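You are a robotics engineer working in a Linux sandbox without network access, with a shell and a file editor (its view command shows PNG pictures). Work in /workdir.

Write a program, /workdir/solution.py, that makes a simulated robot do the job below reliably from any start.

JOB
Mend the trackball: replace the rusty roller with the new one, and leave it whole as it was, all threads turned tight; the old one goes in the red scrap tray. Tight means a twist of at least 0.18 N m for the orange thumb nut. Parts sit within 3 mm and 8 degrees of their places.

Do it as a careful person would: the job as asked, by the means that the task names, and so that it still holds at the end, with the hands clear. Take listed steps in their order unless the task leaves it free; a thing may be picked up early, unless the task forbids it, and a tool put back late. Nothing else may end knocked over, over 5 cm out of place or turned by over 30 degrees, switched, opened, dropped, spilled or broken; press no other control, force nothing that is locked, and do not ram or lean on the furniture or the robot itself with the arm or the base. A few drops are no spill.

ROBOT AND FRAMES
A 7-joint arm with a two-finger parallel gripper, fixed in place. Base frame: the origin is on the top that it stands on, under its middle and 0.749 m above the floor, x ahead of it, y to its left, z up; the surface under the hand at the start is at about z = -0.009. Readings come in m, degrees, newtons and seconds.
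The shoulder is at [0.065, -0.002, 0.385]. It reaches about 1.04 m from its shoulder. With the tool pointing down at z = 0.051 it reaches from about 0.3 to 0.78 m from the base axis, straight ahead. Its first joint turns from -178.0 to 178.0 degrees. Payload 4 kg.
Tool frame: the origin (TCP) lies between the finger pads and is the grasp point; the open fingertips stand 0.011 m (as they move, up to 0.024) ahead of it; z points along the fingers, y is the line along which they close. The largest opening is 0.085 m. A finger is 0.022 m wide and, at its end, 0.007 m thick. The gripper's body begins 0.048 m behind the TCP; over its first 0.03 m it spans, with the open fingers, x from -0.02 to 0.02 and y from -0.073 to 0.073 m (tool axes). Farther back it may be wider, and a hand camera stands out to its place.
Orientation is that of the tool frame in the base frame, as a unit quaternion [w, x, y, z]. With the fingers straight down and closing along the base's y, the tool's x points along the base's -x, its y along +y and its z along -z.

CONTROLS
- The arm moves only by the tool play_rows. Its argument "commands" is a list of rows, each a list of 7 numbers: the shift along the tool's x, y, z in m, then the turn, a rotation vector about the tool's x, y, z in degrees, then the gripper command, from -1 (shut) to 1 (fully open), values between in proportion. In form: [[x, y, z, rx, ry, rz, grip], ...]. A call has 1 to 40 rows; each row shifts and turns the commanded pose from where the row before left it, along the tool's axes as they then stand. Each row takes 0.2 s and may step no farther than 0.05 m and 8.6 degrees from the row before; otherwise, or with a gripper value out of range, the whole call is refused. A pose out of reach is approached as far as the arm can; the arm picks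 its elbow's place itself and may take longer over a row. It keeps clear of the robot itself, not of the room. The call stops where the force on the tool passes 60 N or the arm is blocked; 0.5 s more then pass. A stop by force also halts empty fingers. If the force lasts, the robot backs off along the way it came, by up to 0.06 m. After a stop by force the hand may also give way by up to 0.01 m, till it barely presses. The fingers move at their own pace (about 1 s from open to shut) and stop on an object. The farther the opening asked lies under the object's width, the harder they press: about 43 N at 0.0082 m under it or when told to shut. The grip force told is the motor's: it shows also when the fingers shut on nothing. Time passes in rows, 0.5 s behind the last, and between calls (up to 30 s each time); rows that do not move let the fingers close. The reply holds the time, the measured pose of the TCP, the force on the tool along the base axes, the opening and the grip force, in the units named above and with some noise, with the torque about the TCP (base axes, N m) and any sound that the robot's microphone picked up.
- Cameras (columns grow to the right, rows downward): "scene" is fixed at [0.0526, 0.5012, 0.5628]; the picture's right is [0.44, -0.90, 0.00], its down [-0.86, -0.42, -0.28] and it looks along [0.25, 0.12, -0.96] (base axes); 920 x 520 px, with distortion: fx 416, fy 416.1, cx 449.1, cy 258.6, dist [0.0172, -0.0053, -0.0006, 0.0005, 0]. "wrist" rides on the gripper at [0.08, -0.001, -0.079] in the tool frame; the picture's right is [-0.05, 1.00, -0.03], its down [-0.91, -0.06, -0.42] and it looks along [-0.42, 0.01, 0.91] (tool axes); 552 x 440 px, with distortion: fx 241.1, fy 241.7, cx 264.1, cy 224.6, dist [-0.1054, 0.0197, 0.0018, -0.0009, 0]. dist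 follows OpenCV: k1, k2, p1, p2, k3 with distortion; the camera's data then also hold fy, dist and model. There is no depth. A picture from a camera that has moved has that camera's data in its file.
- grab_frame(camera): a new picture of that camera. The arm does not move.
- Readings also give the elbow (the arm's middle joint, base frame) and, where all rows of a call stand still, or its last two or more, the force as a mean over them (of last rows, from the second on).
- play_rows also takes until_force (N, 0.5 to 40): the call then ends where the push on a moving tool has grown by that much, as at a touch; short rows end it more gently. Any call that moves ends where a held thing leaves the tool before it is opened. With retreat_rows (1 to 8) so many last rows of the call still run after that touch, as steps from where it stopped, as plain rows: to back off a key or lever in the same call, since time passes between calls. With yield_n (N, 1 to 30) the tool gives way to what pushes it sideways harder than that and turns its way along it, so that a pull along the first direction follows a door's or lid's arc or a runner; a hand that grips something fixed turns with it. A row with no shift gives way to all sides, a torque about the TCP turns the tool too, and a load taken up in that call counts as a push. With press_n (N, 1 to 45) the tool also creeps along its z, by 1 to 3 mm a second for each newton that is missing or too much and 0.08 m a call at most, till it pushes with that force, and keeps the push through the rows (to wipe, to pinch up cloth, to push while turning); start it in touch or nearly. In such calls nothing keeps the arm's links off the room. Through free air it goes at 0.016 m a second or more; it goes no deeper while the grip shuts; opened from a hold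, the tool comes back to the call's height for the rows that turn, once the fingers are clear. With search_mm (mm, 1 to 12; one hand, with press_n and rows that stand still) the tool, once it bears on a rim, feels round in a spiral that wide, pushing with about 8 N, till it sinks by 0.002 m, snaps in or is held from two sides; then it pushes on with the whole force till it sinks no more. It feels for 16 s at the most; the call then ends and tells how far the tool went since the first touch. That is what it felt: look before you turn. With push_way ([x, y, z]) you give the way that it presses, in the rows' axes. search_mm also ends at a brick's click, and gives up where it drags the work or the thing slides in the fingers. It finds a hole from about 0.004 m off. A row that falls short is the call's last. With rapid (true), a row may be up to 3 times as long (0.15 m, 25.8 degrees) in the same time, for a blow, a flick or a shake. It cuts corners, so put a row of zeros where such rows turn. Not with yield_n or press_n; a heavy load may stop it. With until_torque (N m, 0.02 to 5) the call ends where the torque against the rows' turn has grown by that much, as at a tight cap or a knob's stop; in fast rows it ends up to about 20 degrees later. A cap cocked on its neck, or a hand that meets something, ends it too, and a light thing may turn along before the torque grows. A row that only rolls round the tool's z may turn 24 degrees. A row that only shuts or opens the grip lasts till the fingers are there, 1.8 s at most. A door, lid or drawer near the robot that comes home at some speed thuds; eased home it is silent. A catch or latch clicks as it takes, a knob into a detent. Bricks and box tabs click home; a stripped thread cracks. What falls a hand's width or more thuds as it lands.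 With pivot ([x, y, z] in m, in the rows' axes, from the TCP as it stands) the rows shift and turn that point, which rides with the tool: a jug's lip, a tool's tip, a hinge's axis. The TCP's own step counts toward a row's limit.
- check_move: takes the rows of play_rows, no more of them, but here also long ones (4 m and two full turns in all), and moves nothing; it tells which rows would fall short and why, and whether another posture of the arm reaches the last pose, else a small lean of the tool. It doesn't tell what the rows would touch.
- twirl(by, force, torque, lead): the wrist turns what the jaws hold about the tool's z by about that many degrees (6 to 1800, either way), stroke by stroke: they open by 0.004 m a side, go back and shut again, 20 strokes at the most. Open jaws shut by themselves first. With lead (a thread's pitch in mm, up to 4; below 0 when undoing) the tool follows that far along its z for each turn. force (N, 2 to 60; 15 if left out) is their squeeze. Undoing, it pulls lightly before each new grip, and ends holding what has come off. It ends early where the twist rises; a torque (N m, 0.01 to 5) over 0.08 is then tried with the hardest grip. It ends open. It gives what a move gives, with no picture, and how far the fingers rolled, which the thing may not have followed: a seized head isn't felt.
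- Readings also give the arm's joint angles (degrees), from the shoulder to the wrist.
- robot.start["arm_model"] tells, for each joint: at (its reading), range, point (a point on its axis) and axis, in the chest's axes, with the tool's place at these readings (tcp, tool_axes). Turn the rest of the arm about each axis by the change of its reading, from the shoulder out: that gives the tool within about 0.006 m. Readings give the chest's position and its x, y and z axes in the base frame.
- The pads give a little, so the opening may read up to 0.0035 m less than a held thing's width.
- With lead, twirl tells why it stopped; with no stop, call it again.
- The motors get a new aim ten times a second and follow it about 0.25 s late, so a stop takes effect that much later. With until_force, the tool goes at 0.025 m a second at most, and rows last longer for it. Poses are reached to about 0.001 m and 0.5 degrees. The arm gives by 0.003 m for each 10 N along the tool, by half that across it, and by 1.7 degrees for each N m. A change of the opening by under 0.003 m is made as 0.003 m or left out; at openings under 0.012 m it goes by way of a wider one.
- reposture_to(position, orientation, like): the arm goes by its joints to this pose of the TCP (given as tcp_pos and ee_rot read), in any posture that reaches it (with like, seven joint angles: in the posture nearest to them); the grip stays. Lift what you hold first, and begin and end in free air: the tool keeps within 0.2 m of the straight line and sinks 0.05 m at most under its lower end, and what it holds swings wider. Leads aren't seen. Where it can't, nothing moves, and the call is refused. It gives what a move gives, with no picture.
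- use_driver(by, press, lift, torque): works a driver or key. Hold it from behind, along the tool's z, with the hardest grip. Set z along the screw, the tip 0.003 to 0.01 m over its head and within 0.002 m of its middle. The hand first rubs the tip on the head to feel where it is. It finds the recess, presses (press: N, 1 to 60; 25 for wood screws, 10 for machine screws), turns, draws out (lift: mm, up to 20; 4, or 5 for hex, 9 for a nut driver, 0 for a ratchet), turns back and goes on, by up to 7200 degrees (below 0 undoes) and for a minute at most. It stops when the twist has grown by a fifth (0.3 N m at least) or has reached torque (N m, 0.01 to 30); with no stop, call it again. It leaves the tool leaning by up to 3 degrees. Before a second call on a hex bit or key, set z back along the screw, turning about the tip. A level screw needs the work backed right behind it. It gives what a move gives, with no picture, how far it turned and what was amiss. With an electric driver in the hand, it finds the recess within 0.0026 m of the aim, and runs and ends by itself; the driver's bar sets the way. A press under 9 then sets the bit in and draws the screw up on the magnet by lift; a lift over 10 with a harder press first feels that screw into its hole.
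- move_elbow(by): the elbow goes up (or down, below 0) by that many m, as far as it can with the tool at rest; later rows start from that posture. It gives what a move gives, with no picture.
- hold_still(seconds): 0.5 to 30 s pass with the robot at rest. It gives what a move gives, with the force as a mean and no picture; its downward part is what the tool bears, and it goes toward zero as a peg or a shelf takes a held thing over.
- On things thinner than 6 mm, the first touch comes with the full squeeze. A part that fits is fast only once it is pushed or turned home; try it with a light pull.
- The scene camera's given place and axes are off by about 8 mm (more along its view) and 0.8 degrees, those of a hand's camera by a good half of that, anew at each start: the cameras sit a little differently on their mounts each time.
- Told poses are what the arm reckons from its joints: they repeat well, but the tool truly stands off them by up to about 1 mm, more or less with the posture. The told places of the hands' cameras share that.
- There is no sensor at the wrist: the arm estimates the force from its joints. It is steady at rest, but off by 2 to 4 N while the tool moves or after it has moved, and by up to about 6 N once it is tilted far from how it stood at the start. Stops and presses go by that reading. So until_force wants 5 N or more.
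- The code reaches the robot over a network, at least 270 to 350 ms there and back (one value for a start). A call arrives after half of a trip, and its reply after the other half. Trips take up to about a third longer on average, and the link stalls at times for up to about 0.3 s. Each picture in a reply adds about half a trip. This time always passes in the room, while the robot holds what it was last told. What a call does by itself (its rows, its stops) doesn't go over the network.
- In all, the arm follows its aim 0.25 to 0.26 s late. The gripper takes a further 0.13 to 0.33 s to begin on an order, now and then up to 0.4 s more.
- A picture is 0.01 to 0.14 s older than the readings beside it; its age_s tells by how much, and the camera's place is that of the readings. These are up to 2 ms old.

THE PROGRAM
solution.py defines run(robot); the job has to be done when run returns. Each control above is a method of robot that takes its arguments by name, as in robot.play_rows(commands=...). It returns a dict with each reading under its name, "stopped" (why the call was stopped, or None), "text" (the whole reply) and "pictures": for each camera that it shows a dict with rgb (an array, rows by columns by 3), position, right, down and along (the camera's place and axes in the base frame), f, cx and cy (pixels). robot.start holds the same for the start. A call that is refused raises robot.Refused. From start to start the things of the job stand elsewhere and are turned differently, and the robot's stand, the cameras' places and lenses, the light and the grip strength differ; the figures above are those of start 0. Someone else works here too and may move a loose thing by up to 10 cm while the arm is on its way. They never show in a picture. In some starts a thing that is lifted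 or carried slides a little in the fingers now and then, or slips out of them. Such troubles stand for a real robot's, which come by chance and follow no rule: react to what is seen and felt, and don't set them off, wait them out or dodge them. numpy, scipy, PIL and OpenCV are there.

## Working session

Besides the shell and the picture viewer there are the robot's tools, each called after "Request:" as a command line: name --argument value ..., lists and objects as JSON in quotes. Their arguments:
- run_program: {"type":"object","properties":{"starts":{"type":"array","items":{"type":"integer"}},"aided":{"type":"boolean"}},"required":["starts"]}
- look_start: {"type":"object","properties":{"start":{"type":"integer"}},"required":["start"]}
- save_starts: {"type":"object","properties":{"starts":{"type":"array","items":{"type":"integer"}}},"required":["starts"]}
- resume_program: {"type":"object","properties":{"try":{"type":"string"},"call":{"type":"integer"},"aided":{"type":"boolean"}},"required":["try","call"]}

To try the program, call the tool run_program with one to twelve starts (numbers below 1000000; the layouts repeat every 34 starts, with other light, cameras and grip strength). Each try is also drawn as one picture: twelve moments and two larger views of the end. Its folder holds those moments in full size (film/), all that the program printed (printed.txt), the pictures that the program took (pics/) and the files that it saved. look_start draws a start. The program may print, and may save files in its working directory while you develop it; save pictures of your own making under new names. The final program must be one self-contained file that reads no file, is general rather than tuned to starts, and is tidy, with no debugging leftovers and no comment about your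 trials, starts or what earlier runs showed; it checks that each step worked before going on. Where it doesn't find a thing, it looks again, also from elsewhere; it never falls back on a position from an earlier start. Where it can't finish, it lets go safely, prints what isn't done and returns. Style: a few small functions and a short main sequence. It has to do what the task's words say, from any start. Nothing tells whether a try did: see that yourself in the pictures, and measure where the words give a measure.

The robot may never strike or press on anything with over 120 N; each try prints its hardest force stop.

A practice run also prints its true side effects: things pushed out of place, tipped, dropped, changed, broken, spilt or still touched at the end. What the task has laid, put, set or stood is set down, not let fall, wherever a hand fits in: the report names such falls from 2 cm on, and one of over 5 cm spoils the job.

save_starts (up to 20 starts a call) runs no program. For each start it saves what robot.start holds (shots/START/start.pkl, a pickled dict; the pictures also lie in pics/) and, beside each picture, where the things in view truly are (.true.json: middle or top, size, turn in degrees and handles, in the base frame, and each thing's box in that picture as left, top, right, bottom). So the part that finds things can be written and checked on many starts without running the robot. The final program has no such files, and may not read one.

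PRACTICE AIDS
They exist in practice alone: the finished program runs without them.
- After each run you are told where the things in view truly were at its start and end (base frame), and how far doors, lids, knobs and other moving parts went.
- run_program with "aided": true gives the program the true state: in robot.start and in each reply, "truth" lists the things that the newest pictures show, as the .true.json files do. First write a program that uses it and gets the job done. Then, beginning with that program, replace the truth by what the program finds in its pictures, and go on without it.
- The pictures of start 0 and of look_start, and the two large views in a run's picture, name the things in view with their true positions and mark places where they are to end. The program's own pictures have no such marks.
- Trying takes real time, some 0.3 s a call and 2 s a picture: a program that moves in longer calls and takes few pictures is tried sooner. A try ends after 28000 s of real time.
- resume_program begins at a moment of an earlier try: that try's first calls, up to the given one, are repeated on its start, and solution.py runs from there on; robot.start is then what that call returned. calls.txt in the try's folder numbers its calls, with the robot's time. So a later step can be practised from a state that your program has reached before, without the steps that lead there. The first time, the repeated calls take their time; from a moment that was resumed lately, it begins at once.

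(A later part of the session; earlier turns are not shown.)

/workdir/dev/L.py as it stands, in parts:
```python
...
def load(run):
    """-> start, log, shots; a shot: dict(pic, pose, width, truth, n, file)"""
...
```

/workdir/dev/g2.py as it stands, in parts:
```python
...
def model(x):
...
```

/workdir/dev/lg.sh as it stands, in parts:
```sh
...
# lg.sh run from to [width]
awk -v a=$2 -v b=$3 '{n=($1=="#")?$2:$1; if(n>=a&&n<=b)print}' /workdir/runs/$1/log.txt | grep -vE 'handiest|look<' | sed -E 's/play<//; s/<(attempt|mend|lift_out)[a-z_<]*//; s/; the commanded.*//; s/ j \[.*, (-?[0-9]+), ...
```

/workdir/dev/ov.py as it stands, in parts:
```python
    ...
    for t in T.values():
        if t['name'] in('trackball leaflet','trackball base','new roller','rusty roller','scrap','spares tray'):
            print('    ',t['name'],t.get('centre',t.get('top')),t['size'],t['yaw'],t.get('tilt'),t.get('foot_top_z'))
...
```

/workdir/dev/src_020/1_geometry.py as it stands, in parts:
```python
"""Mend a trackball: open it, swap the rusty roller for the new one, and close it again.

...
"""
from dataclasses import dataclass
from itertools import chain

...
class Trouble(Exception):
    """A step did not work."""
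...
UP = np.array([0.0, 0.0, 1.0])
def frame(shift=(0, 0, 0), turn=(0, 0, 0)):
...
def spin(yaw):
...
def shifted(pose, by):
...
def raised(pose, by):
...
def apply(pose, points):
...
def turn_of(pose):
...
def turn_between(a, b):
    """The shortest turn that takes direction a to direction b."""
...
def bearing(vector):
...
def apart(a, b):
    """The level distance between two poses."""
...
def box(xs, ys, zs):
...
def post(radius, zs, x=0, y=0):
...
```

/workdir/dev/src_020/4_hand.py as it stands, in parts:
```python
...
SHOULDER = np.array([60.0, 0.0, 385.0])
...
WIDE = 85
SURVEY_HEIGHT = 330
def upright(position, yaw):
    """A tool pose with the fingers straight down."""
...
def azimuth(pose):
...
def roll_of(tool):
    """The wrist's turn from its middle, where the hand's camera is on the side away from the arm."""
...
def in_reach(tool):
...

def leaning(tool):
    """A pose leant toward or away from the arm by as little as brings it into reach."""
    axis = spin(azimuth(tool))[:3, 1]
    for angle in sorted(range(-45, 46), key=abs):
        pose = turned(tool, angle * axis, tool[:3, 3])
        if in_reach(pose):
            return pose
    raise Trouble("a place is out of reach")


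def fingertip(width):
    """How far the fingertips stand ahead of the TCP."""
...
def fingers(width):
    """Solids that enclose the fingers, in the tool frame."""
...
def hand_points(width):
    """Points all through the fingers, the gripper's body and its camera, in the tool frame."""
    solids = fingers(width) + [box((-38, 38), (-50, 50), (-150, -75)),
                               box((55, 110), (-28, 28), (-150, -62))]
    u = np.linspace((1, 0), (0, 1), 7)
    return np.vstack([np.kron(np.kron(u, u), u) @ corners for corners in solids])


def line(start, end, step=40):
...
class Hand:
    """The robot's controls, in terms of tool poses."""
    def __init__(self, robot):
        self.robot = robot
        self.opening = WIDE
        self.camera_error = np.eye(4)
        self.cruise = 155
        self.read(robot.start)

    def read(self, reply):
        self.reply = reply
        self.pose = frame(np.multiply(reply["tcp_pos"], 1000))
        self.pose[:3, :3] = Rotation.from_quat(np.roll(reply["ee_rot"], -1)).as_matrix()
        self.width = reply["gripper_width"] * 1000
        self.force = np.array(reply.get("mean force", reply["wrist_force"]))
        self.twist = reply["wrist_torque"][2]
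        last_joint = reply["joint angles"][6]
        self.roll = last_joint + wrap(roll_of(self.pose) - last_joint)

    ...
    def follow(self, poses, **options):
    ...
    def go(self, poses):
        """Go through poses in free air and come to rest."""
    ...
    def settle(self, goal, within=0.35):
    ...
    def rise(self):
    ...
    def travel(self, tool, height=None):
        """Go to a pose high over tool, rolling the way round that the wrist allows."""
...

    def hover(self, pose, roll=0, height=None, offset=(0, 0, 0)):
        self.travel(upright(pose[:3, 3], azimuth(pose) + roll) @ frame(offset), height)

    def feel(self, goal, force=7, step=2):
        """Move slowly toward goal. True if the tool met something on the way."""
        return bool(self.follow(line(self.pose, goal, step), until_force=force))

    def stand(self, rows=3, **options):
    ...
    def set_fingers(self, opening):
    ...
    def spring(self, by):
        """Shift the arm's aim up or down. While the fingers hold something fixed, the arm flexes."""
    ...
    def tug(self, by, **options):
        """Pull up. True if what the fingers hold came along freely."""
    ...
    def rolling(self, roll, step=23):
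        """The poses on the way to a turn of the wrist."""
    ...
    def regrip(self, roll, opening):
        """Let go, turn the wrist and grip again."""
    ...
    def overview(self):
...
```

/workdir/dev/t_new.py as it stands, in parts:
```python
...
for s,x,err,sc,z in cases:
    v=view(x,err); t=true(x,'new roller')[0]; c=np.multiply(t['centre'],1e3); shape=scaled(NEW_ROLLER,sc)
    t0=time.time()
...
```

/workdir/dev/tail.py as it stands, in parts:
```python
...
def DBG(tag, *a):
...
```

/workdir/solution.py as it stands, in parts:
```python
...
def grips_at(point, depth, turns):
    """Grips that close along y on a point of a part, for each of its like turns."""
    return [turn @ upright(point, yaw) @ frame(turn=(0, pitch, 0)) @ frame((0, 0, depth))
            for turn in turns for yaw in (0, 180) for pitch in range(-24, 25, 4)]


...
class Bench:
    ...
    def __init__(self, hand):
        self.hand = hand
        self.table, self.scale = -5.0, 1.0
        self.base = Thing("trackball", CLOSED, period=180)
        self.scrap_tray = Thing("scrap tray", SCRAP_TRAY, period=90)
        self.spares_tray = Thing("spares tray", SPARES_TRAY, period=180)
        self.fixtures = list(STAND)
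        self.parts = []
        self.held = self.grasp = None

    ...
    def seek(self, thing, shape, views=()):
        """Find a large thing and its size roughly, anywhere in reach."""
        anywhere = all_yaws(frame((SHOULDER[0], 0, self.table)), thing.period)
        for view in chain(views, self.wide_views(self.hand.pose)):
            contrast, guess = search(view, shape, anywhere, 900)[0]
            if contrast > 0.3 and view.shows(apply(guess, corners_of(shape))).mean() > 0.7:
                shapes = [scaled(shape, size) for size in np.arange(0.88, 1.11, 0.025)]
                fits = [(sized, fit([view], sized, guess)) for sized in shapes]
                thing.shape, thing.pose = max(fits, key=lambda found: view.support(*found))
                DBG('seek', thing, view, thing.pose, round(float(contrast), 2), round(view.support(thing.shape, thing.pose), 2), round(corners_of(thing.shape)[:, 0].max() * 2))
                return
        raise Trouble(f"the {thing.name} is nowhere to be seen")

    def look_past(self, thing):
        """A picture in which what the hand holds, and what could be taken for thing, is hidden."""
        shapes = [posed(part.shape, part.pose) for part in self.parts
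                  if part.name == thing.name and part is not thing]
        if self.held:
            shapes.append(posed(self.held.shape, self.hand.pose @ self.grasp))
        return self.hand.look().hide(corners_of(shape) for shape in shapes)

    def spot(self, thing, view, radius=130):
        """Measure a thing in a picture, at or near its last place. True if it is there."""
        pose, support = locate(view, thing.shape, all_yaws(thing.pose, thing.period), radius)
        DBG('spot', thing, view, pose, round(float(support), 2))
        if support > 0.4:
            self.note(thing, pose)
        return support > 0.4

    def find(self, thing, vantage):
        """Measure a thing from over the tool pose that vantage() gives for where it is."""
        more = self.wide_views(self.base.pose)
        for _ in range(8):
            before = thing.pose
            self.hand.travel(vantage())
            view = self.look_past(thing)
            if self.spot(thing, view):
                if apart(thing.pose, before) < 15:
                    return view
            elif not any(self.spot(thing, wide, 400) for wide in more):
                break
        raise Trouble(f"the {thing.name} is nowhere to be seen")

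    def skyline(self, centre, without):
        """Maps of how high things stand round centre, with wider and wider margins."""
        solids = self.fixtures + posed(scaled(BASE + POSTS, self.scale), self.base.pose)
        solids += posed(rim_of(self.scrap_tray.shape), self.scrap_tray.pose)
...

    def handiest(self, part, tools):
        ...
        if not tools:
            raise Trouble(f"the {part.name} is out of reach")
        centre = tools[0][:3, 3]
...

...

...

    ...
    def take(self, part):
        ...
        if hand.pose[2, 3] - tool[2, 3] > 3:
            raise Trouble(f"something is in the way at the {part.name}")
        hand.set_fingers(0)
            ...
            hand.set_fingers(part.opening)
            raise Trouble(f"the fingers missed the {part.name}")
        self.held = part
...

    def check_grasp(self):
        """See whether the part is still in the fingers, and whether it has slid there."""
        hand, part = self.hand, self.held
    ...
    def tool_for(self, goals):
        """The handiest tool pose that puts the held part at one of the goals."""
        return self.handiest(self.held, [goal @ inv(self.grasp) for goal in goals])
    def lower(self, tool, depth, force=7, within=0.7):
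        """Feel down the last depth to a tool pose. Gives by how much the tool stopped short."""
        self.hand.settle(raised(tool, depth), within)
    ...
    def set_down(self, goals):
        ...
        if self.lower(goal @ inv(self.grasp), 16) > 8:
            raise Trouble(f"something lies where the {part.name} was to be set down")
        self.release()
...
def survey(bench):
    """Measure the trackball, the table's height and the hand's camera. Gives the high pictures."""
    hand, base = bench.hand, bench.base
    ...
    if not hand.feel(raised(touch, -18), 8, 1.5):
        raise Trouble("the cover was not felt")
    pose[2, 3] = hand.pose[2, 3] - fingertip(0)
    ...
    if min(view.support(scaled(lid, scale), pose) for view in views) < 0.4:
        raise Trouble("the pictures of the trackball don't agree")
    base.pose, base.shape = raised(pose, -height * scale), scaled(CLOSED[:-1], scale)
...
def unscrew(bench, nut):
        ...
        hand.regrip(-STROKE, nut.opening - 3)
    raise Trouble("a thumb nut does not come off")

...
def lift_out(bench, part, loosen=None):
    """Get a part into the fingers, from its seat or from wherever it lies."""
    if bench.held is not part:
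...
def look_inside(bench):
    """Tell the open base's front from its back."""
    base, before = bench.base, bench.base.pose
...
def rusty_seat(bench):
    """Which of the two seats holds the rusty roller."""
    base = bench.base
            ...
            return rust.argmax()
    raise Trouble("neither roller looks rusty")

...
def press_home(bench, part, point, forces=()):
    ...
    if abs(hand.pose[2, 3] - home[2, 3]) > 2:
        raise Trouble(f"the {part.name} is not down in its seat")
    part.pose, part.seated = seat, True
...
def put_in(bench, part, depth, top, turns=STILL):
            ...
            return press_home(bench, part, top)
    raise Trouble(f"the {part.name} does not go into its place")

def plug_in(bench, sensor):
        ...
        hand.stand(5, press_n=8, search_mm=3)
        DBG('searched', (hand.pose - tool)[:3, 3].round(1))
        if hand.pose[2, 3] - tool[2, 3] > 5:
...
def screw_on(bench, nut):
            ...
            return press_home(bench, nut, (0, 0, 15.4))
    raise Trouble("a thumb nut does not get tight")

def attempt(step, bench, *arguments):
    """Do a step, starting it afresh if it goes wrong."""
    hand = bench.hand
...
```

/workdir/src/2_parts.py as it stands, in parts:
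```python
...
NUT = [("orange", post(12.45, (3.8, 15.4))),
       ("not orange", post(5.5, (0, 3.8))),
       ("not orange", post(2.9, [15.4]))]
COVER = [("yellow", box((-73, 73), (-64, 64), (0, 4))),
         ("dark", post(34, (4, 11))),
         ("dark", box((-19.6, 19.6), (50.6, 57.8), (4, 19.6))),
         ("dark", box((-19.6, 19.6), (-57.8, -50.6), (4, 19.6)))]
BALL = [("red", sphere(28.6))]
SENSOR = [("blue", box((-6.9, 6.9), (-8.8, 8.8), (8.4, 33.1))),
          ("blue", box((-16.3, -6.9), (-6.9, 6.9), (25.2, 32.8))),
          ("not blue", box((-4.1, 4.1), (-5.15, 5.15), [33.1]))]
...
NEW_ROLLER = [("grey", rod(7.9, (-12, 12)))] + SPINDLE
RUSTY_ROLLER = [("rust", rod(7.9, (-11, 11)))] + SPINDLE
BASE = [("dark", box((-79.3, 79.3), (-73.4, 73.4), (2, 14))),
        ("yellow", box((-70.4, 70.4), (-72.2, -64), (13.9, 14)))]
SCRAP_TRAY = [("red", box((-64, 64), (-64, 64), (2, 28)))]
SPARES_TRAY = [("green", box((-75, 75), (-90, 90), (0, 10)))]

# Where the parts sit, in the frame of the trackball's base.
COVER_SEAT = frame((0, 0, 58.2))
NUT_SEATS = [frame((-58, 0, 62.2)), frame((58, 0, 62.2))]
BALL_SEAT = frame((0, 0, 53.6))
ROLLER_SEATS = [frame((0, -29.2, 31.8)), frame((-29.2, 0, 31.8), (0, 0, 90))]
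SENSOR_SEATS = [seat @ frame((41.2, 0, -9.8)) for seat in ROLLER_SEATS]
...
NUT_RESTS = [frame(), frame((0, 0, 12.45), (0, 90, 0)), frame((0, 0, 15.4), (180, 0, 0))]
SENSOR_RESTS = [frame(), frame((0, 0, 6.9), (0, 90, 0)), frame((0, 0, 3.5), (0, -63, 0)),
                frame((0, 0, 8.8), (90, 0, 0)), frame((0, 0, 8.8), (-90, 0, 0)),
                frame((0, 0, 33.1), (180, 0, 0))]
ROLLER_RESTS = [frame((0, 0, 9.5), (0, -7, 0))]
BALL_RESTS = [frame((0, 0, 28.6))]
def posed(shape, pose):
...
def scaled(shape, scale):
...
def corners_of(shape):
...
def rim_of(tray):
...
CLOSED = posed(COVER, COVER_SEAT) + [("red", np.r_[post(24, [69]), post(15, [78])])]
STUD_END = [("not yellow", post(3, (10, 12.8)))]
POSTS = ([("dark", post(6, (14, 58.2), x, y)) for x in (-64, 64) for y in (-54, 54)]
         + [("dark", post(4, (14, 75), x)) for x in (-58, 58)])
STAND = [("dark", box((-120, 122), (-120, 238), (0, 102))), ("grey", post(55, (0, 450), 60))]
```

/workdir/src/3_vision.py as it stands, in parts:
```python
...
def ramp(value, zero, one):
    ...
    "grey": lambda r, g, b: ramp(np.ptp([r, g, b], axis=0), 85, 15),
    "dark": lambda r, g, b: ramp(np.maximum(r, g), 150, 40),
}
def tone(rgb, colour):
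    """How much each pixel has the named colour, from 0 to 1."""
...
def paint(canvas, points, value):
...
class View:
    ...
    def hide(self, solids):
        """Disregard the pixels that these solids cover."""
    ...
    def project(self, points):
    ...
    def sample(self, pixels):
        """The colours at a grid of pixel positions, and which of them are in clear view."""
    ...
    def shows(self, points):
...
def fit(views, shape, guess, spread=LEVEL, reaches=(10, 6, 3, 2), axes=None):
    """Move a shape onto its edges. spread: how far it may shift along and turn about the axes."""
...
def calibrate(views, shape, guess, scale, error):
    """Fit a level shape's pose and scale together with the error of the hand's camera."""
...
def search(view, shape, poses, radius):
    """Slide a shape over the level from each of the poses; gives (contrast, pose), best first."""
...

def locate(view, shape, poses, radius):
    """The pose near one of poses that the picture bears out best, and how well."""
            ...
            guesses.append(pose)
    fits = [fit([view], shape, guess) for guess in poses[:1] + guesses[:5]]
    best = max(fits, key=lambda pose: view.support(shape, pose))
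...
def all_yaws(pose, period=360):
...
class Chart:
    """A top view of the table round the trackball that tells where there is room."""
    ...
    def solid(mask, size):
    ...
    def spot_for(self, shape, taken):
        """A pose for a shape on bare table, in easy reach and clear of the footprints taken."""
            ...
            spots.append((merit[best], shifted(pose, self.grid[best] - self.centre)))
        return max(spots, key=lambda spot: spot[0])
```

View /workdir/dev/m.png

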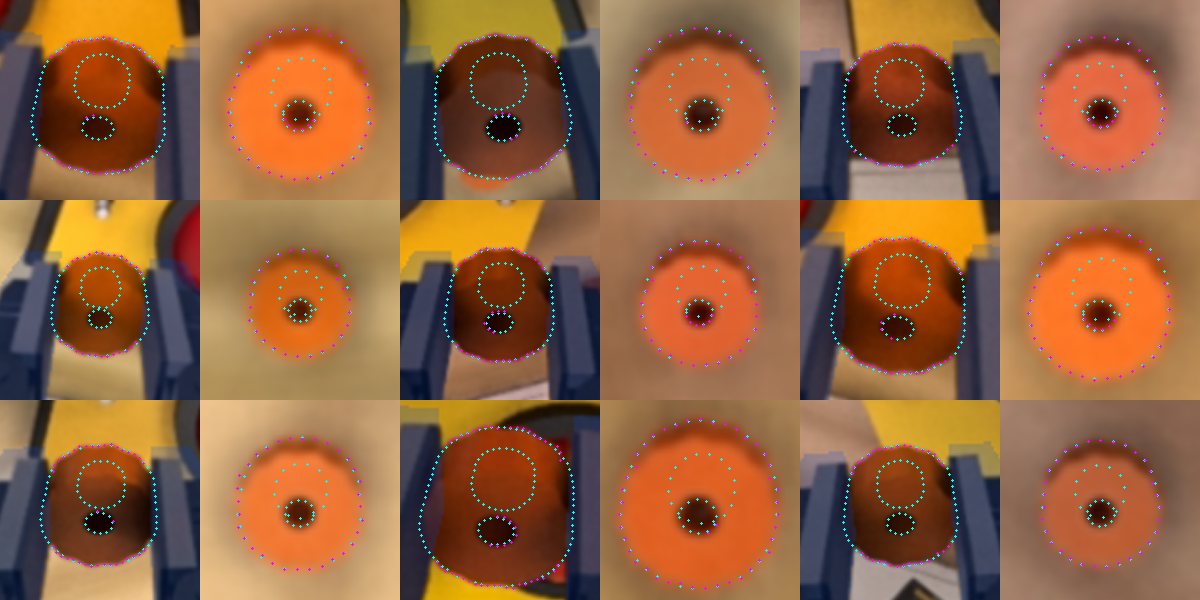

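```bash
cd /workdir && python3 - <<'E'
p='src/2_parts.py'; s=open(p).read()
s=s.replace('("not orange", post(2.9, [15.4]))','("not bright", post(2.8, [15.4]))')
open(p,'w').write(s)
p='src/3_vision.py'; s=open(p).read()
s=s.replace('''    "dark": lambda''','''    "bright": lambda r, g, b: ramp(np.log(r), 2.7, 5.5),
    "dark": lambda''')
s=s.replace("        return max(spots, key=lambda spot: spot[0])\n","        DBG('spot_for', round(max(spot[0] for spot in spots)))\n        return max(spots, key=lambda spot: spot[0])[1]\n")
open(p,'w').write(s)
p='src/4_hand.py'; s=open(p).read()
s=s.replace('''    """Points all through the fingers, the gripper's body and its camera, in the tool frame."""
    solids = fingers(width) + [box((-38, 38), (-50, 50), (-150, -75)),
''','''    """Points all through the fingers, the gripper, the wrist and the camera, in the tool frame."""
    solids = fingers(width) + [box((-38, 38), (-50, 50), (-150, -75)),
                               box((-60, 60), (-60, 60), (-380, -150)),
''')
s=s.replace('''def leaning(tool):''','''def lean_of(tool):
    return norm(turn_between(tool[:3, 2], -UP))


def over(pose, roll=0, offset=(0, 0, 0)):
    """An upright tool pose at a place, with the wrist turned by roll."""
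    return upright(pose[:3, 3], azimuth(pose) + roll) @ frame(offset)


def leaning(tool):''')
s=s.replace('''    def hover(self, pose, roll=0, height=None, offset=(0, 0, 0)):
        self.travel(upright(pose[:3, 3], azimuth(pose) + roll) @ frame(offset), height)

''','')
s=s.replace('''        self.cruise = 155
''','''        self.cruise = 155
        self.heard = ""
''')
s=s.replace('''        last_joint = reply''','''        self.heard += "".join(text for text in reply["text"].splitlines() if "heard" in text)
        last_joint = reply''')
s=s.replace('''        return bool(self.follow(line(self.pose, goal, step), until_force=force))
''','''        if self.follow(line(self.pose, goal, step), until_force=force):
            return True
        short = self.pose[2, 3] - goal[2, 3]
        if abs(short) > 2:
            self.spring(short)
        return abs(short) > 2
''')
open(p,'w').write(s)
E
python3 -c "
import pickle; s=pickle.load(open('/workdir/shots/0/start.pkl','rb')); print(list(s))"
cat > src/5_bench.py <<'E'
# ---------------------------------------------------------------- finding, taking and putting

STILL = [frame()]
EITHER_WAY = [spin(0), spin(180)]
ANY_YAW = [spin(yaw) for yaw in range(0, 360, 15)]
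ANY_SIDE_UP = [frame(turn=(angle, 0, 0)) for angle in range(-30, 31, 10)]


@dataclass(eq=False)
class Thing:
    name: str
    shape: list
    period: int                 # the turn after which it looks the same
    rests: list = None          # the ways it can lie
    width: float = 0            # between the fingers
    grips: list = None          # poses of the fingertips, in its own frame
    top: tuple = None           # where to feel how high it stands
    loosen: callable = None     # what frees it from its seat
    pose: np.ndarray = None     # where it was last seen or put
    seat: np.ndarray = None     # its place, in the frame of the trackball's base
    spot: np.ndarray = None     # where it waits on the table
    seated: bool = False
    astray: bool = False        # it has fallen, or wasn't where it was expected

    @property
    def opening(self):
        return self.width + 13

    @property
    def kind(self):
        return self.name.split()[-1]

    def hull(self, pose, margin=1.0):
        corners = corners_of(self.shape)
        return apply(pose, (corners - corners.mean(0)) * margin + corners.mean(0))

    def guesses(self, pose):
        return all_yaws(pose, self.period if abs(pose[2, 2]) > 0.9 else 360)


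def grips_at(point, depth, turns):
    """Grips that close along y on a point of a part, for each of its like turns."""
    return [turn @ upright(point, yaw) @ frame(turn=(0, pitch, 0)) @ frame((0, 0, depth))
            for turn in turns for yaw in (0, 180) for pitch in range(-24, 25, 4)]


def at_fingertips(grip, width):
    return grip @ frame((0, 0, -fingertip(width)))


class Bench:
    """What is known of the things on the table, and the ways to find and move them."""

    def __init__(self, hand):
        self.hand = hand
        self.table, self.scale = -5.0, 1.0
        self.base = Thing("trackball", CLOSED, 180)
        self.scrap_tray = Thing("scrap tray", SCRAP_TRAY, 90)
        self.spares_tray = Thing("spares tray", SPARES_TRAY, 180)
        self.fixtures = list(STAND)
        self.parts = []
        self.held = self.grasp = None

    def sized(self, pose):
        return shifted(pose, pose[:3, 3] * (self.scale - 1))

    def below(self, pose, height=0):
        return frame((*pose[:2, 3], self.table + height))

    def add_part(self, model, seat=None):
        part = replace(model, shape=scaled(model.shape, self.scale), width=model.width * self.scale,
                       rests=[self.sized(rest) for rest in model.rests],
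                       grips=[self.sized(grip) for grip in model.grips])
        if seat is not None:
            part.seat, part.seated = self.sized(seat), True
            part.pose = self.base.pose @ part.seat
        self.parts.append(part)
        return part

    def note(self, thing, pose):
        for part in self.parts:
            if part.seated and thing is self.base:
                part.pose = pose @ part.seat
                if apart(pose, thing.pose) > 20:
                    part.spot = None
        thing.pose, thing.astray = pose, False

    # Finding

    def twins(self, thing):
        return [part for part in self.parts if part.kind == thing.kind and part is not thing]

    def look_for(self, thing):
        """A picture in which what the hand holds, and what could be taken for thing, is hidden."""
        hidden = [twin.hull(twin.pose, 1.2) for twin in self.twins(thing)]
        if self.held:
            hidden.append(self.held.hull(self.hand.pose @ self.grasp))
        return self.hand.look().hide(hidden)

    def wide_views(self, thing, near):
        """Pictures from high up, first over near and then from either side of it."""
        reach = np.clip(apart(near, frame(SHOULDER)), 400, 560)
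        for turn, roll in ((0, 90), (0, -90), (0, 0), (25, 90), (-25, -90)):
            place = frame(SHOULDER, (0, 0, azimuth(near) + turn)) @ frame((reach, 0, 0))
            self.hand.travel(over(place, roll, (-40, 0, 0)), SURVEY_HEIGHT)
            yield self.look_for(thing)

    def seek(self, thing, shape, views):
        """Find a large thing and its size roughly, anywhere in reach."""
        anywhere = thing.guesses(self.below(frame(SHOULDER)))
        for view in chain(views, self.wide_views(thing, self.hand.pose)):
            contrast, guess = search(view, shape, anywhere, 900)[0]
            if contrast > 0.3 and view.shows(apply(guess, corners_of(shape))).mean() > 0.7:
                shapes = [scaled(shape, size) for size in np.arange(0.88, 1.11, 0.025)]
                fits = [(sized, fit([view], sized, guess)) for sized in shapes]
                thing.shape, thing.pose = max(fits, key=lambda found: view.support(*found))
                DBG('seek', thing, view, thing.pose, round(float(contrast), 2), round(view.support(thing.shape, thing.pose), 2), round(corners_of(thing.shape)[:, 0].max() * 2))
                return
        raise Trouble(f"the {thing.name} is nowhere to be seen")

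    def accept(self, thing, pose, support):
        """Note a thing's measured pose if the pictures bear it out."""
        sure = support > (0.5 if thing in self.parts else 0.4)
        if sure and all(apart(pose, twin.pose) > 12 for twin in self.twins(thing)):
            self.note(thing, pose)
            return True
        return False

    def spot(self, thing, view, radius=130):
        """Measure a thing in a picture, at or near its last place. True if it is there."""
        pose, support = locate(view, thing.shape, thing.guesses(thing.pose), radius)
        DBG('spot', thing, view, pose, round(float(support), 2))
        return self.accept(thing, pose, support)

    def inspect(self, part, place):
        """See from two sides whether a part lies near a place, on whichever face and however high."""
        views, found = [], []
        for roll in (75, -75):
            self.hand.travel(over(place, roll, (-15, 0, 0)))
            views.append(self.look_for(part))
        for view, rest, height in product(views, part.rests, (0, 14, 30, 46, 62)):
            guess = locate(view, part.shape, part.guesses(self.below(place, height) @ rest), 70, 2)[0]
            for spread, doubt in ((3, 3, 6, 0, 0, 5), 0), ((3, 3, 6, 10, 10, 5), 0.1):
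                pose = fit(views, part.shape, guess, spread)
                support = np.mean([seen.support(part.shape, pose) for seen in views])
                found.append((support - doubt - 0.1 * (rest is part.rests[0]), support, pose))
        _, support, pose = max(found, key=lambda candidate: candidate[0])
        DBG('inspect', part, views[1], pose, [round(v.support(part.shape, pose), 2) for v in views], 'up', pose[2, :3].round(2))
        return self.accept(part, pose, support - 0.1)

    def hunt(self, part):
        """Find a part that has gone astray: pick likely places from high up and inspect them."""
        ruled_out = [corners for _, corners in self.fixtures]
        near = self.below(part.pose)
        for view in self.wide_views(part, near):
            for radius in (150, 400):
                view.hide(ruled_out)
                found = [locate(view, part.shape, part.guesses(near @ rest), radius) for rest in part.rests]
                pose, support = max(found, key=lambda candidate: candidate[1])
                DBG('hunt', part, view, pose, round(float(support), 2))
                if support > 0.3 and 170 < apart(pose, frame(SHOULDER)) < 850:
                    if self.inspect(part, pose):
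                        return True
                    ruled_out.append(part.hull(pose))
        return False

    def find(self, thing, vantage):
        """Measure a thing from over the tool pose that vantage() gives for where it is."""
        views = self.wide_views(thing, thing.pose)
        for _ in range(6):
            if thing.astray and not (self.hunt(thing) if thing in self.parts else
                                     any(self.spot(thing, view, 300) for view in views)):
                break
            before = thing.pose
            self.hand.travel(vantage())
            view = self.look_for(thing)
            thing.astray = not self.spot(thing, view)
            if not thing.astray and apart(thing.pose, before) < 15:
                return view
        raise Trouble(f"the {thing.name} is nowhere to be seen")

    # Planning

    def plan_spots(self, parts, views):
        """Choose places on the table for these parts to wait at."""
        footprint = apply(self.base.pose, corners_of(BASE) * self.scale * [1, 1, 0])
        chart = Chart(views, footprint)
        if len(chart.leaflet):
            self.fixtures = STAND + [("grey", np.r_[chart.leaflet, chart.leaflet + 120 * UP])]
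        for part in parts:
            taken = [other.hull(other.spot) for other in self.parts if other.spot is not None]
            part.spot = chart.spot_for(part.shape, taken + [footprint])

    def skyline(self, centre, without):
        """Maps of how high things stand round centre, with wider and wider margins."""
        solids = self.fixtures + posed(scaled(BASE + POSTS, self.scale), self.base.pose)
        solids += posed(rim_of(self.scrap_tray.shape), self.scrap_tray.pose)
        for part in self.parts:
            if part is not without:
                solids += posed(part.shape, part.pose)
        heights = np.full((801, 801), self.table - 3, np.float32)
        for _, corners in sorted(solids, key=lambda solid: solid[1][:, 2].max()):
            paint(heights, (corners - centre)[:, :2] + 400, corners[:, 2].max())
        return [cv2.dilate(heights, cv2.getStructuringElement(cv2.MORPH_ELLIPSE, (size, size)))
                for size in (1, 7, 15)]

    def bothers(self, part, tools):
        """How far tool poses at a part are from being upright, roomy and easy on the wrist."""
        centre = tools[0][:3, 3]
        maps, points = self.skyline(centre, part), hand_points(part.opening)

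        def bother(tool):
            if not in_reach(tool) or lean_of(tool) > 70:
                return np.inf
            where = apply(tool, points)
            column, row = np.clip((where - centre)[:, :2] + 400.5, 0, 800).astype(int).T
            hits = [(heights[row, column] > where[:, 2]).sum() for heights in maps]
            return np.dot(np.power(hits, 0.2), (60, 20, 4)) + lean_of(tool) + (roll_of(tool) / 90) ** 2

        return np.array([bother(tool) for tool in tools])

    def handiest(self, part, tools):
        bothers = self.bothers(part, tools)
        if np.isinf(bothers.min()):
            raise Trouble(f"the {part.name} is out of reach")
        DBG('handiest', part.name, round(bothers.min()), 'lean', round(lean_of(tools[bothers.argmin()])), 'roll', round(roll_of(tools[bothers.argmin()])))
        return tools[bothers.argmin()]

    def grip_for(self, part):
        return self.handiest(part, [at_fingertips(part.pose @ grip, part.width) for grip in part.grips])

    def tool_for(self, goals):
        """The handiest tool pose that puts the held part at one of the goals."""
        return self.handiest(self.held, [goal @ inv(self.grasp) for goal in goals])

    # Handling

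    def reach_for(self, part):
        """Bring the open hand over a part, wherever it now is."""
        self.hand.rise()
        self.hand.set_fingers(max(part.opening, 60))
        self.find(self.base if part.seated else part, lambda: self.grip_for(part))

    def take(self, part, tool):
        """Close the fingers on a part."""
        hand = self.hand
        hand.opening = part.opening
        hand.travel(tool)
        top = apply(inv(tool), part.hull(part.pose))[:, 2].min()
        part.astray = not part.seated
        hand.settle(tool @ frame((0, 0, top - fingertip(part.width) - 6)), 0.7)
        hand.feel(tool, 12, 5)
        if hand.pose[2, 3] - tool[2, 3] > 3:
            raise Trouble(f"something is in the way at the {part.name}")
        hand.set_fingers(0)
        if abs(hand.width - part.width) > 2.5:
            hand.set_fingers(part.opening)
            raise Trouble(f"the fingers missed the {part.name}")
        self.held, part.astray = part, False
        self.grasp = frame((inv(hand.pose) @ tool)[:3, 3] * [1, 0, 1]) @ inv(tool) @ part.pose

    def check_grasp(self):
        """See whether the part is still in the fingers, and whether it has slid there."""
        hand, part = self.hand, self.held
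        if hand.width < part.width - 4:
            raise Trouble(f"the {part.name} slipped in the fingers")
        view, shape = hand.look(), posed(part.shape, self.grasp)
        play = (2, 0.5, 2, 2, 3, 1) if np.ptp(corners_of(part.shape)) > 100 else (0, 0, 1, 0, 0, 0)
        poses = [fit([view], shape, raised(hand.pose, by), play, (5, 2), hand.pose)
                 for by in range(-9, 7, 3)]
        pose = max(poses, key=lambda pose: view.support(shape, pose))
        DBG('grasp', part, view, pose @ self.grasp, (inv(hand.pose) @ pose)[:3, 3].round(1), turn_of(inv(hand.pose) @ pose).round(1), round(view.support(shape, hand.pose), 2), round(view.support(shape, pose), 2), hand.pose @ self.grasp)
        if view.support(shape, pose) > view.support(shape, hand.pose) + 0.25:
            self.grasp = inv(hand.pose) @ pose @ self.grasp

    def lower(self, tool, depth, force=7, within=0.7):
        """Feel down the last depth to a tool pose. Gives by how much the tool stopped short."""
        self.hand.settle(raised(tool, depth), within)
        self.hand.feel(raised(tool, -9), force)
        DBG('lower', self.held.name, (self.hand.pose - tool)[:3, 3].round(1))
        return self.hand.pose[2, 3] - tool[2, 3]

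    def release(self):
        hand, part, self.held = self.hand, self.held, None
        part.pose = hand.pose @ self.grasp
        hand.set_fingers(max(hand.width + 13, part.opening))
        hand.go(line(hand.pose, hand.pose @ frame((0, 0, -25)), 15))

    def set_down(self, goals):
        part, goal = self.held, self.tool_for(goals) @ self.grasp
        self.hand.travel(goal @ inv(self.grasp))
        self.check_grasp()
        if self.lower(goal @ inv(self.grasp), 32, within=2) > 9:
            part.spot = None
            raise Trouble(f"something lies where the {part.name} was to be set down")
        self.release()
        part.pose = goal

    def spot_of(self, part):
        """Where a part can wait. The ball waits in the cover's hole, where it can't roll away."""
        if part.kind == "ball":
            cover = next(other for other in self.parts if other.kind == "cover")
            self.find(cover, lambda: over(cover.pose, 0, (-70, 0, 0)))
            return cover.pose
        if part.spot is None:
            self.plan_spots([part], islice(self.wide_views(part, self.base.pose), 2))
        return part.spot

    def park(self):
        part = self.held
        spot = self.spot_of(part)
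        turns = EITHER_WAY if part.kind == "cover" else ANY_YAW
        self.set_down([spot @ turn @ part.rests[0] for turn in turns])

E
sed -i 's/^from dataclasses import dataclass/from dataclasses import dataclass, replace/; s/^from itertools import chain/from itertools import chain, islice, product/' src/1_geometry.py
python3 - <<'E'
p='/workdir/src/3_vision.py'; s=open(p).read()
s=s.replace("def locate(view, shape, poses, radius):","def locate(view, shape, poses, radius, tries=5):").replace("guesses[:5]]","guesses[:tries]]")
open(p,'w').write(s)
E
cat > src/6_job.py <<'E'

# ---------------------------------------------------------------- the steps of the job

STROKE = 120        # a stroke on a nut turns the wrist this far to either side
THREAD = 5.5        # how far a nut runs down its stud
PUSH = 8            # the arm is sprung down by this much, so that the trackball doesn't turn along
TIGHT = 0.22        # N m


def survey(bench):
    """Measure the trackball, the table's height and the hand's camera. Gives the high pictures."""
    hand, base = bench.hand, bench.base
    side = np.copysign(90, hand.roll)

    def look(roll, offset, height=None):
        hand.opening = WIDE
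        hand.travel(over(base.pose, roll, offset), height)
        return hand.look()

    bench.seek(base, CLOSED, [hand.overview()])
    views = [look(side, (-40, 0, 0), SURVEY_HEIGHT)]
    bench.seek(base, CLOSED, views)
    views += [look(side, (-40, 60, 0)), look(side, (-10, -60, 0)),
              look(0, (-40, 0, 0)), look(-side, (0, 0, 0))]
    lid, height = posed(COVER, frame((0, 0, -4))), NUT_SEATS[0][2, 3]
    pose, scale, error = calibrate(views, lid, raised(base.pose, height), 1, np.eye(4))

    touch = at_fingertips(upright(apply(pose, (48 * scale, 38 * scale, 0)), bearing(hand.pose[:, 0])), 0)
    hand.set_fingers(0)
    hand.travel(touch)
    hand.go(line(hand.pose, raised(touch, 18)))
    if not hand.feel(raised(touch, -18), 8, 1.5):
        raise Trouble("the cover was not felt")
    pose[2, 3] = hand.pose[2, 3] - fingertip(0)
    hand.rise()
    views.append(look(-side, (-40, 0, 0), SURVEY_HEIGHT))

    pose, scale, error = calibrate(views, lid, pose, scale, error)
    DBG('survey', pose[:3, 3].round(1), round(scale, 3), error[:3, 3].round(1), turn_of(error).round(2), [round(view.support(scaled(lid, scale), pose), 2) for view in views])
    if min(view.support(scaled(lid, scale), pose) for view in views) < 0.4:
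        raise Trouble("the pictures of the trackball don't agree")
    base.pose, base.shape = raised(pose, -height * scale), scaled(CLOSED[:-1], scale)
    bench.table, bench.scale = base.pose[2, 3], scale
    hand.camera_error, hand.cruise = error, bench.table + 150
    return views[0], views[-1]


def unscrew(bench, nut):
    hand = bench.hand
    hand.regrip(-STROKE, nut.opening)
    hand.spring(-PUSH)
    hand.follow(hand.rolling(60 - STROKE, 6))
    hand.spring(PUSH)
    for stroke in range(20):
        hand.follow(hand.rolling(STROKE))
        if stroke >= 8:
            start = hand.pose
            if hand.tug(3.2) and not hand.feel(raised(start, 16), 10, 3):
                bench.grasp = frame((0, 0, -THREAD)) @ bench.grasp
                return
            hand.spring(-3.2)
        hand.regrip(-STROKE, nut.opening)
    raise Trouble("a thumb nut does not come off")


def unplug(bench, sensor):
    hand = bench.hand
    for pull in (10, 15, 20):
        if hand.tug(pull):
            return
        hand.go(line(hand.pose, raised(hand.pose, -pull), 3))
    raise Trouble(f"the {sensor.name} does not come out")


def stand_up(bench, part):
    """Give a part that has fallen over a quarter turn toward upright, and set it down again."""
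    up = part.pose[2, :3]
    rest = part.rests[1 if up[2] < -0.7 else 0]
    turn = turn_between(up, rest[2, :3])
    across = turn / norm(turn)
    extent = corners_of(part.shape) @ across
    point = np.array([0, 0, part.top[2] * bench.scale - 6]) + across * (extent.min() + extent.max()) / 2
    axes = frame(point)
    axes[:3, :3] = np.c_[np.cross(across, up), across, up]
    width, usual_width = np.ptp(extent), part.width
    grips = [at_fingertips(axes @ frame(turn=(0, pitch, 0)) @ upright((0, 0, -3), yaw), width)
             for pitch in range(0, 66, 5) for yaw in (0, 180)]
    goals = [bench.spot_of(part) @ yaw @ rest for yaw in ANY_YAW]
    bothers = bench.bothers(part, [part.pose @ grip for grip in grips]) * 1.2
    bothers += [bench.bothers(part, [goal @ grip for goal in goals]).min() for grip in grips]
    DBG('stand_up', bothers.round())
    try:
        part.width = width
        bench.take(part, bench.handiest(part, [part.pose @ grips[bothers.argmin()]]))
        bench.set_down(goals)
    finally:
        part.width = usual_width


def lift_out(bench, part):
    """Get a part into the fingers, from its seat or from wherever it lies."""
    hand = bench.hand
    bench.reach_for(part)
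    for _ in range(3):
        if len(part.rests) > 1 and part.pose[2, 2] < 0.8:
            stand_up(bench, part)
            bench.reach_for(part)
    part.seated = norm((bench.base.pose @ part.seat - part.pose)[:3, 3]) < 4
    tool = bench.grip_for(part)
    if part.seated and part.kind == "nut":
        tool = raised(tool, THREAD)     # the fingers have to pass over the cover's ring
    bench.take(part, tool)
    if part.seated and part.loosen:
        part.loosen(bench, part)
    part.seated = False
    hand.go(line(hand.pose, raised(hand.pose, 15), 4))


def take_off(bench, part):
    lift_out(bench, part)
    bench.park()


def look_inside(bench):
    """Tell the open base's front from its back."""
    base, before = bench.base, bench.base.pose
    base.shape, base.period = scaled(BASE, bench.scale), 360
    bench.find(base, lambda: over(base.pose, 0, (-40, 0, 0)))
    if base.pose[:3, 0] @ before[:3, 0] < 0:
        for part in bench.parts:
            part.seat = spin(180) @ part.seat


def rusty_seat(bench):
    """Which of the two seats holds the rusty roller."""
    base = bench.base
    barrels = [apply(seat, box(range(-10, 11), range(-4, 5), [6])) for seat in ROLLER_SEATS]
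    for roll in (0, 90, -90):
        view = bench.find(base, lambda: over(base.pose, roll, (-40, 0, 0)))
        rgb, _ = view.sample(view.project(apply(base.pose, np.multiply(barrels, bench.scale))))
        rust = tone(rgb, "rust").mean(1)
        DBG('rust', rust.round(2))
        if abs(rust[0] - rust[1]) > 0.2:
            return rust.argmax()
    raise Trouble("neither roller looks rusty")


def scrap(bench, roller):
    tray = bench.scrap_tray

    def goals():
        places = [frame((x, y, 4 + 12.7 * bench.scale)) for x, y in product((-20, 0, 20), repeat=2)]
        return [tray.pose @ place @ yaw @ side
                for place, yaw, side in product(places, ANY_YAW[::2], ANY_SIDE_UP)]

    lift_out(bench, roller)
    bench.find(tray, lambda: bench.tool_for(goals()))
    bench.set_down(goals())
    bench.find(tray, lambda: bench.hand.pose)
    if apart(roller.pose, tray.pose) > 45:
        raise Trouble("the rusty roller missed the scrap tray")


def bring(bench, part, turns=STILL):
    """Bring a part over its seat. Gives the tool pose that seats it, and a picture of the seat."""
    def tool():
        return bench.tool_for([bench.base.pose @ part.seat @ turn for turn in turns])

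    if part.seated:     # it went in badly, so begin afresh
        take_off(bench, part)
    lift_out(bench, part)
    overhang = bench.grasp[1, 3]
    view = bench.find(bench.base, lambda: tool() @ frame((-0.5 * abs(overhang), 1.5 * overhang, 0)))
    bench.hand.travel(tool())
    bench.check_grasp()
    return tool(), view


def check_seat(bench, part, forces=()):
    """Feel with the shut fingers that a part is down in its seat, after pressing it till it snaps."""
    hand = bench.hand
    part.pose, part.seated = bench.base.pose @ part.seat, True
    top = part.pose @ bench.sized(upright(part.top, 0))
    home = bench.handiest(part, [at_fingertips(top @ turn, 0) for turn in ANY_YAW[::6]])
    hand.rise()
    hand.set_fingers(0)
    hand.travel(home)
    hand.settle(raised(home, 16), 1.5)
    hand.feel(raised(home, -6), 8)
    DBG('touch', part.name, (hand.pose - home)[:3, 3].round(1))
    for force in forces:
        if "snap" not in hand.heard:
            hand.stand(8, press_n=force, yield_n=2)
            DBG('press', force, (hand.pose - home)[:3, 3].round(1))
    if forces and "snap" not in hand.heard:
        hand.spring(-2.5)
    if abs(hand.pose[2, 3] - home[2, 3]) > 1.8:
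        raise Trouble(f"the {part.name} is not down in its seat")
    hand.rise()


def put_in(bench, part, depth, turns=STILL):
    tool, _ = bring(bench, part, turns)
    nudges = (0, 0), (1.6, 0), (-1.6, 0), (0, 1.4), (0, -1.4), (3.2, 0), (-3.2, 0)
    for nudge in nudges:
        if bench.lower(shifted(tool, (tool @ bench.grasp)[:3, :2] @ nudge), depth, within=0.5) < 2.7:
            bench.release()
            return check_seat(bench, part)
    raise Trouble(f"the {part.name} does not go into its place")


def enter(bench, tool, force, rim):
    """Lower the held part onto its peg or into its socket, and feel round if it stops rim high."""
    hand = bench.hand
    if bench.lower(tool, 16, force, 0.3) > rim:
        hand.stand(5, press_n=force, search_mm=3)
        DBG('searched', (hand.pose - tool)[:3, 3].round(1))
        if hand.pose[2, 3] - tool[2, 3] > rim:
            raise Trouble(f"the {bench.held.name} does not go into its place")


def plug_in(bench, sensor):
    tool, _ = bring(bench, sensor)
    bench.hand.heard = ""
    enter(bench, tool, 9, 4.5)
    bench.release()
    check_seat(bench, sensor, (20, 35, 45))


def tighten(hand, nut, height, run_on):
    """Turn a nut on, slowly at the end, and let go. Gives the twist that it withstood."""
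    hand.spring(height - hand.pose[2, 3])
    hand.go(hand.rolling(STROKE))
    idle, twists = hand.twist, []
    hand.set_fingers(0)
    hand.spring(-PUSH)
    spare = 0.28 - max(hand.twist - idle, 0)
    if run_on and spare > 0.1 and hand.follow(hand.rolling(20 - STROKE, 12), until_torque=spare):
        hand.spring(-PUSH)
    for _ in range(6):
        hand.follow(hand.rolling(hand.roll - (4 if hand.twist - idle < 0.4 else 1)))
        twists.append(hand.twist)
    DBG('push', hand.force, round(hand.pose[2, 3] - height, 1), round(hand.roll), idle, round(spare, 2))
    hand.spring(PUSH)
    hand.set_fingers(nut.opening)
    DBG('nip', round(np.mean(twists[2:]) - hand.twist, 2), np.round(np.array(twists) - hand.twist, 2), hand.twist)
    return np.mean(twists[2:]) - hand.twist


def screw_on(bench, nut):
    hand = bench.hand
    tool, view = bring(bench, nut, [spin(90), spin(-90)])
    seat = bench.base.pose @ nut.seat
    stud = fit([view], scaled(STUD_END, bench.scale), seat, (1, 1, 0, 0, 0, 0), (3, 2))
    DBG('stud', Thing('stud', scaled(STUD_END, bench.scale), 0), view, stud, (stud - seat)[:2, 3].round(1))
    enter(bench, shifted(tool, (stud - seat)[:3, 3] + THREAD * UP), 12, 3)
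    nut.seated, nut.pose = True, seat
    hand.follow(hand.rolling(-STROKE, 12))
    hand.set_fingers(nut.opening)
    bench.held = None
    height = bench.grip_for(nut)[2, 3] + THREAD
    was_tight = False
    for _ in range(30):
        tight = tighten(hand, nut, height, run_on=not was_tight) > TIGHT
        if tight and was_tight:
            return check_seat(bench, nut)
        was_tight = tight
    raise Trouble("a thumb nut does not get tight")


def free_hand(bench):
    """Get the hand empty and clear of the work."""
    hand, part = bench.hand, bench.held
    if part and (part.seated or hand.width < 3):
        if not part.seated:
            part.pose, part.astray = hand.pose @ bench.grasp, True
        bench.held = None
        hand.set_fingers(part.opening)
    hand.rise()
    if bench.held:
        bench.park()
        hand.rise()


def attempt(step, bench, *arguments):
    """Do a step, starting it afresh if it goes wrong."""
    for count in range(1, 6):
        try:
            DBG('STEP', step.__name__, *[a.name for a in arguments if isinstance(a, Thing)])
            free_hand(bench)
            return step(bench, *arguments)
        except (Trouble, bench.hand.robot.Refused) as trouble:
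            print(f"{step.__name__}, try {count}: {trouble}")
            DBG('TROUBLE', trouble)
    raise Trouble(f"{step.__name__} keeps failing")


# ---------------------------------------------------------------- the job

THUMB_NUT = Thing("thumb nut", NUT, 0, NUT_RESTS, 24.6,
                  grips_at((0, 0, 7.7), 4.7, ANY_YAW[:12]), (0, 0, 15.4), unscrew)
THE_COVER = Thing("cover", COVER, 180, STILL, 8, grips_at((0, 54.2, 12), 5, EITHER_WAY), (48, 38, 4))
THE_BALL = Thing("ball", BALL, 0, BALL_RESTS, 57.2, grips_at((0, 0, 0), 8, ANY_YAW[:12]), (0, 0, 28.6))
A_SENSOR = Thing("sensor", SENSOR, 360, SENSOR_RESTS, 18,
                 grips_at((0, 0, 26), 7, STILL), (0, 0, 33.1), unplug)
A_ROLLER = Thing("new roller", NEW_ROLLER, 360, ROLLER_RESTS, 15.8,
                 grips_at((0, 0, 0), 7, ANY_SIDE_UP), (0, 0, 7.9))


def open_up(bench):
    views = attempt(survey, bench)
    bench.seek(bench.scrap_tray, SCRAP_TRAY, views)
    bench.seek(bench.spares_tray, SPARES_TRAY, views)
    nuts = [bench.add_part(THUMB_NUT, seat) for seat in NUT_SEATS]
    cover = bench.add_part(THE_COVER, COVER_SEAT)
    bench.plan_spots([cover] + nuts, views)
    for part in nuts + [cover]:
        attempt(take_off, bench, part)
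    attempt(look_inside, bench)
    for seat in SENSOR_SEATS:
        bench.add_part(A_SENSOR, seat)
    attempt(take_off, bench, bench.add_part(THE_BALL, BALL_SEAT))


def swap_roller(bench):
    worn = attempt(rusty_seat, bench)
    sensor = bench.all("sensor")[worn]
    rusty = bench.add_part(replace(A_ROLLER, name="rusty roller", shape=RUSTY_ROLLER), ROLLER_SEATS[worn])
    bench.add_part(replace(A_ROLLER, name="sound roller"), ROLLER_SEATS[1 - worn])
    attempt(take_off, bench, sensor)
    attempt(scrap, bench, rusty)
    new = bench.add_part(A_ROLLER)
    new.seat, new.pose = rusty.seat, raised(bench.spares_tray.pose, 20 * bench.scale)
    attempt(put_in, bench, new, 18, ANY_SIDE_UP)
    attempt(plug_in, bench, sensor)


def close_up(bench):
    attempt(put_in, bench, *bench.all("ball"), 14, ANY_YAW)
    attempt(put_in, bench, *bench.all("cover"), 26)
    bench.base.shape, bench.base.period = scaled(CLOSED[:-1], bench.scale), 180
    for nut in bench.all("nut"):
        attempt(screw_on, bench, nut)


def run(robot):
    bench = Bench(Hand(robot))
    to_do = {"open the trackball": open_up, "swap the roller": swap_roller, "close it again": close_up}
    try:
        for name, stage in list(to_do.items()):
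            stage(bench)
            del to_do[name]
    except Trouble as trouble:
        print(f"Stopped, as {trouble}. Not done: {', '.join(to_do)}.")
E
python3 - <<'E'
p='/workdir/src/5_bench.py'; s=open(p).read()
s=s.replace('''    def twins(self, thing):
        return [part for part in self.parts if part.kind == thing.kind and part is not thing]
''','''    def all(self, kind):
        return [part for part in self.parts if part.kind == kind]

    def twins(self, thing):
        return [part for part in self.all(thing.kind) if part is not thing]
''')
s=s.replace('''cover = next(other for other in self.parts if other.kind == "cover")''','''cover, = self.all("cover")''')
open(p,'w').write(s)
E
dev/build.sh
```

```text
['stopped', 'text', 't', 'tcp_pos', 'ee_rot', 'wrist_force', 'wrist_torque', 'gripper_width', 'grasp_force', 'joint angles', 'elbow', 'chest position', 'chest axes', 'pictures', 'arm_model']
1370 solution.py
```

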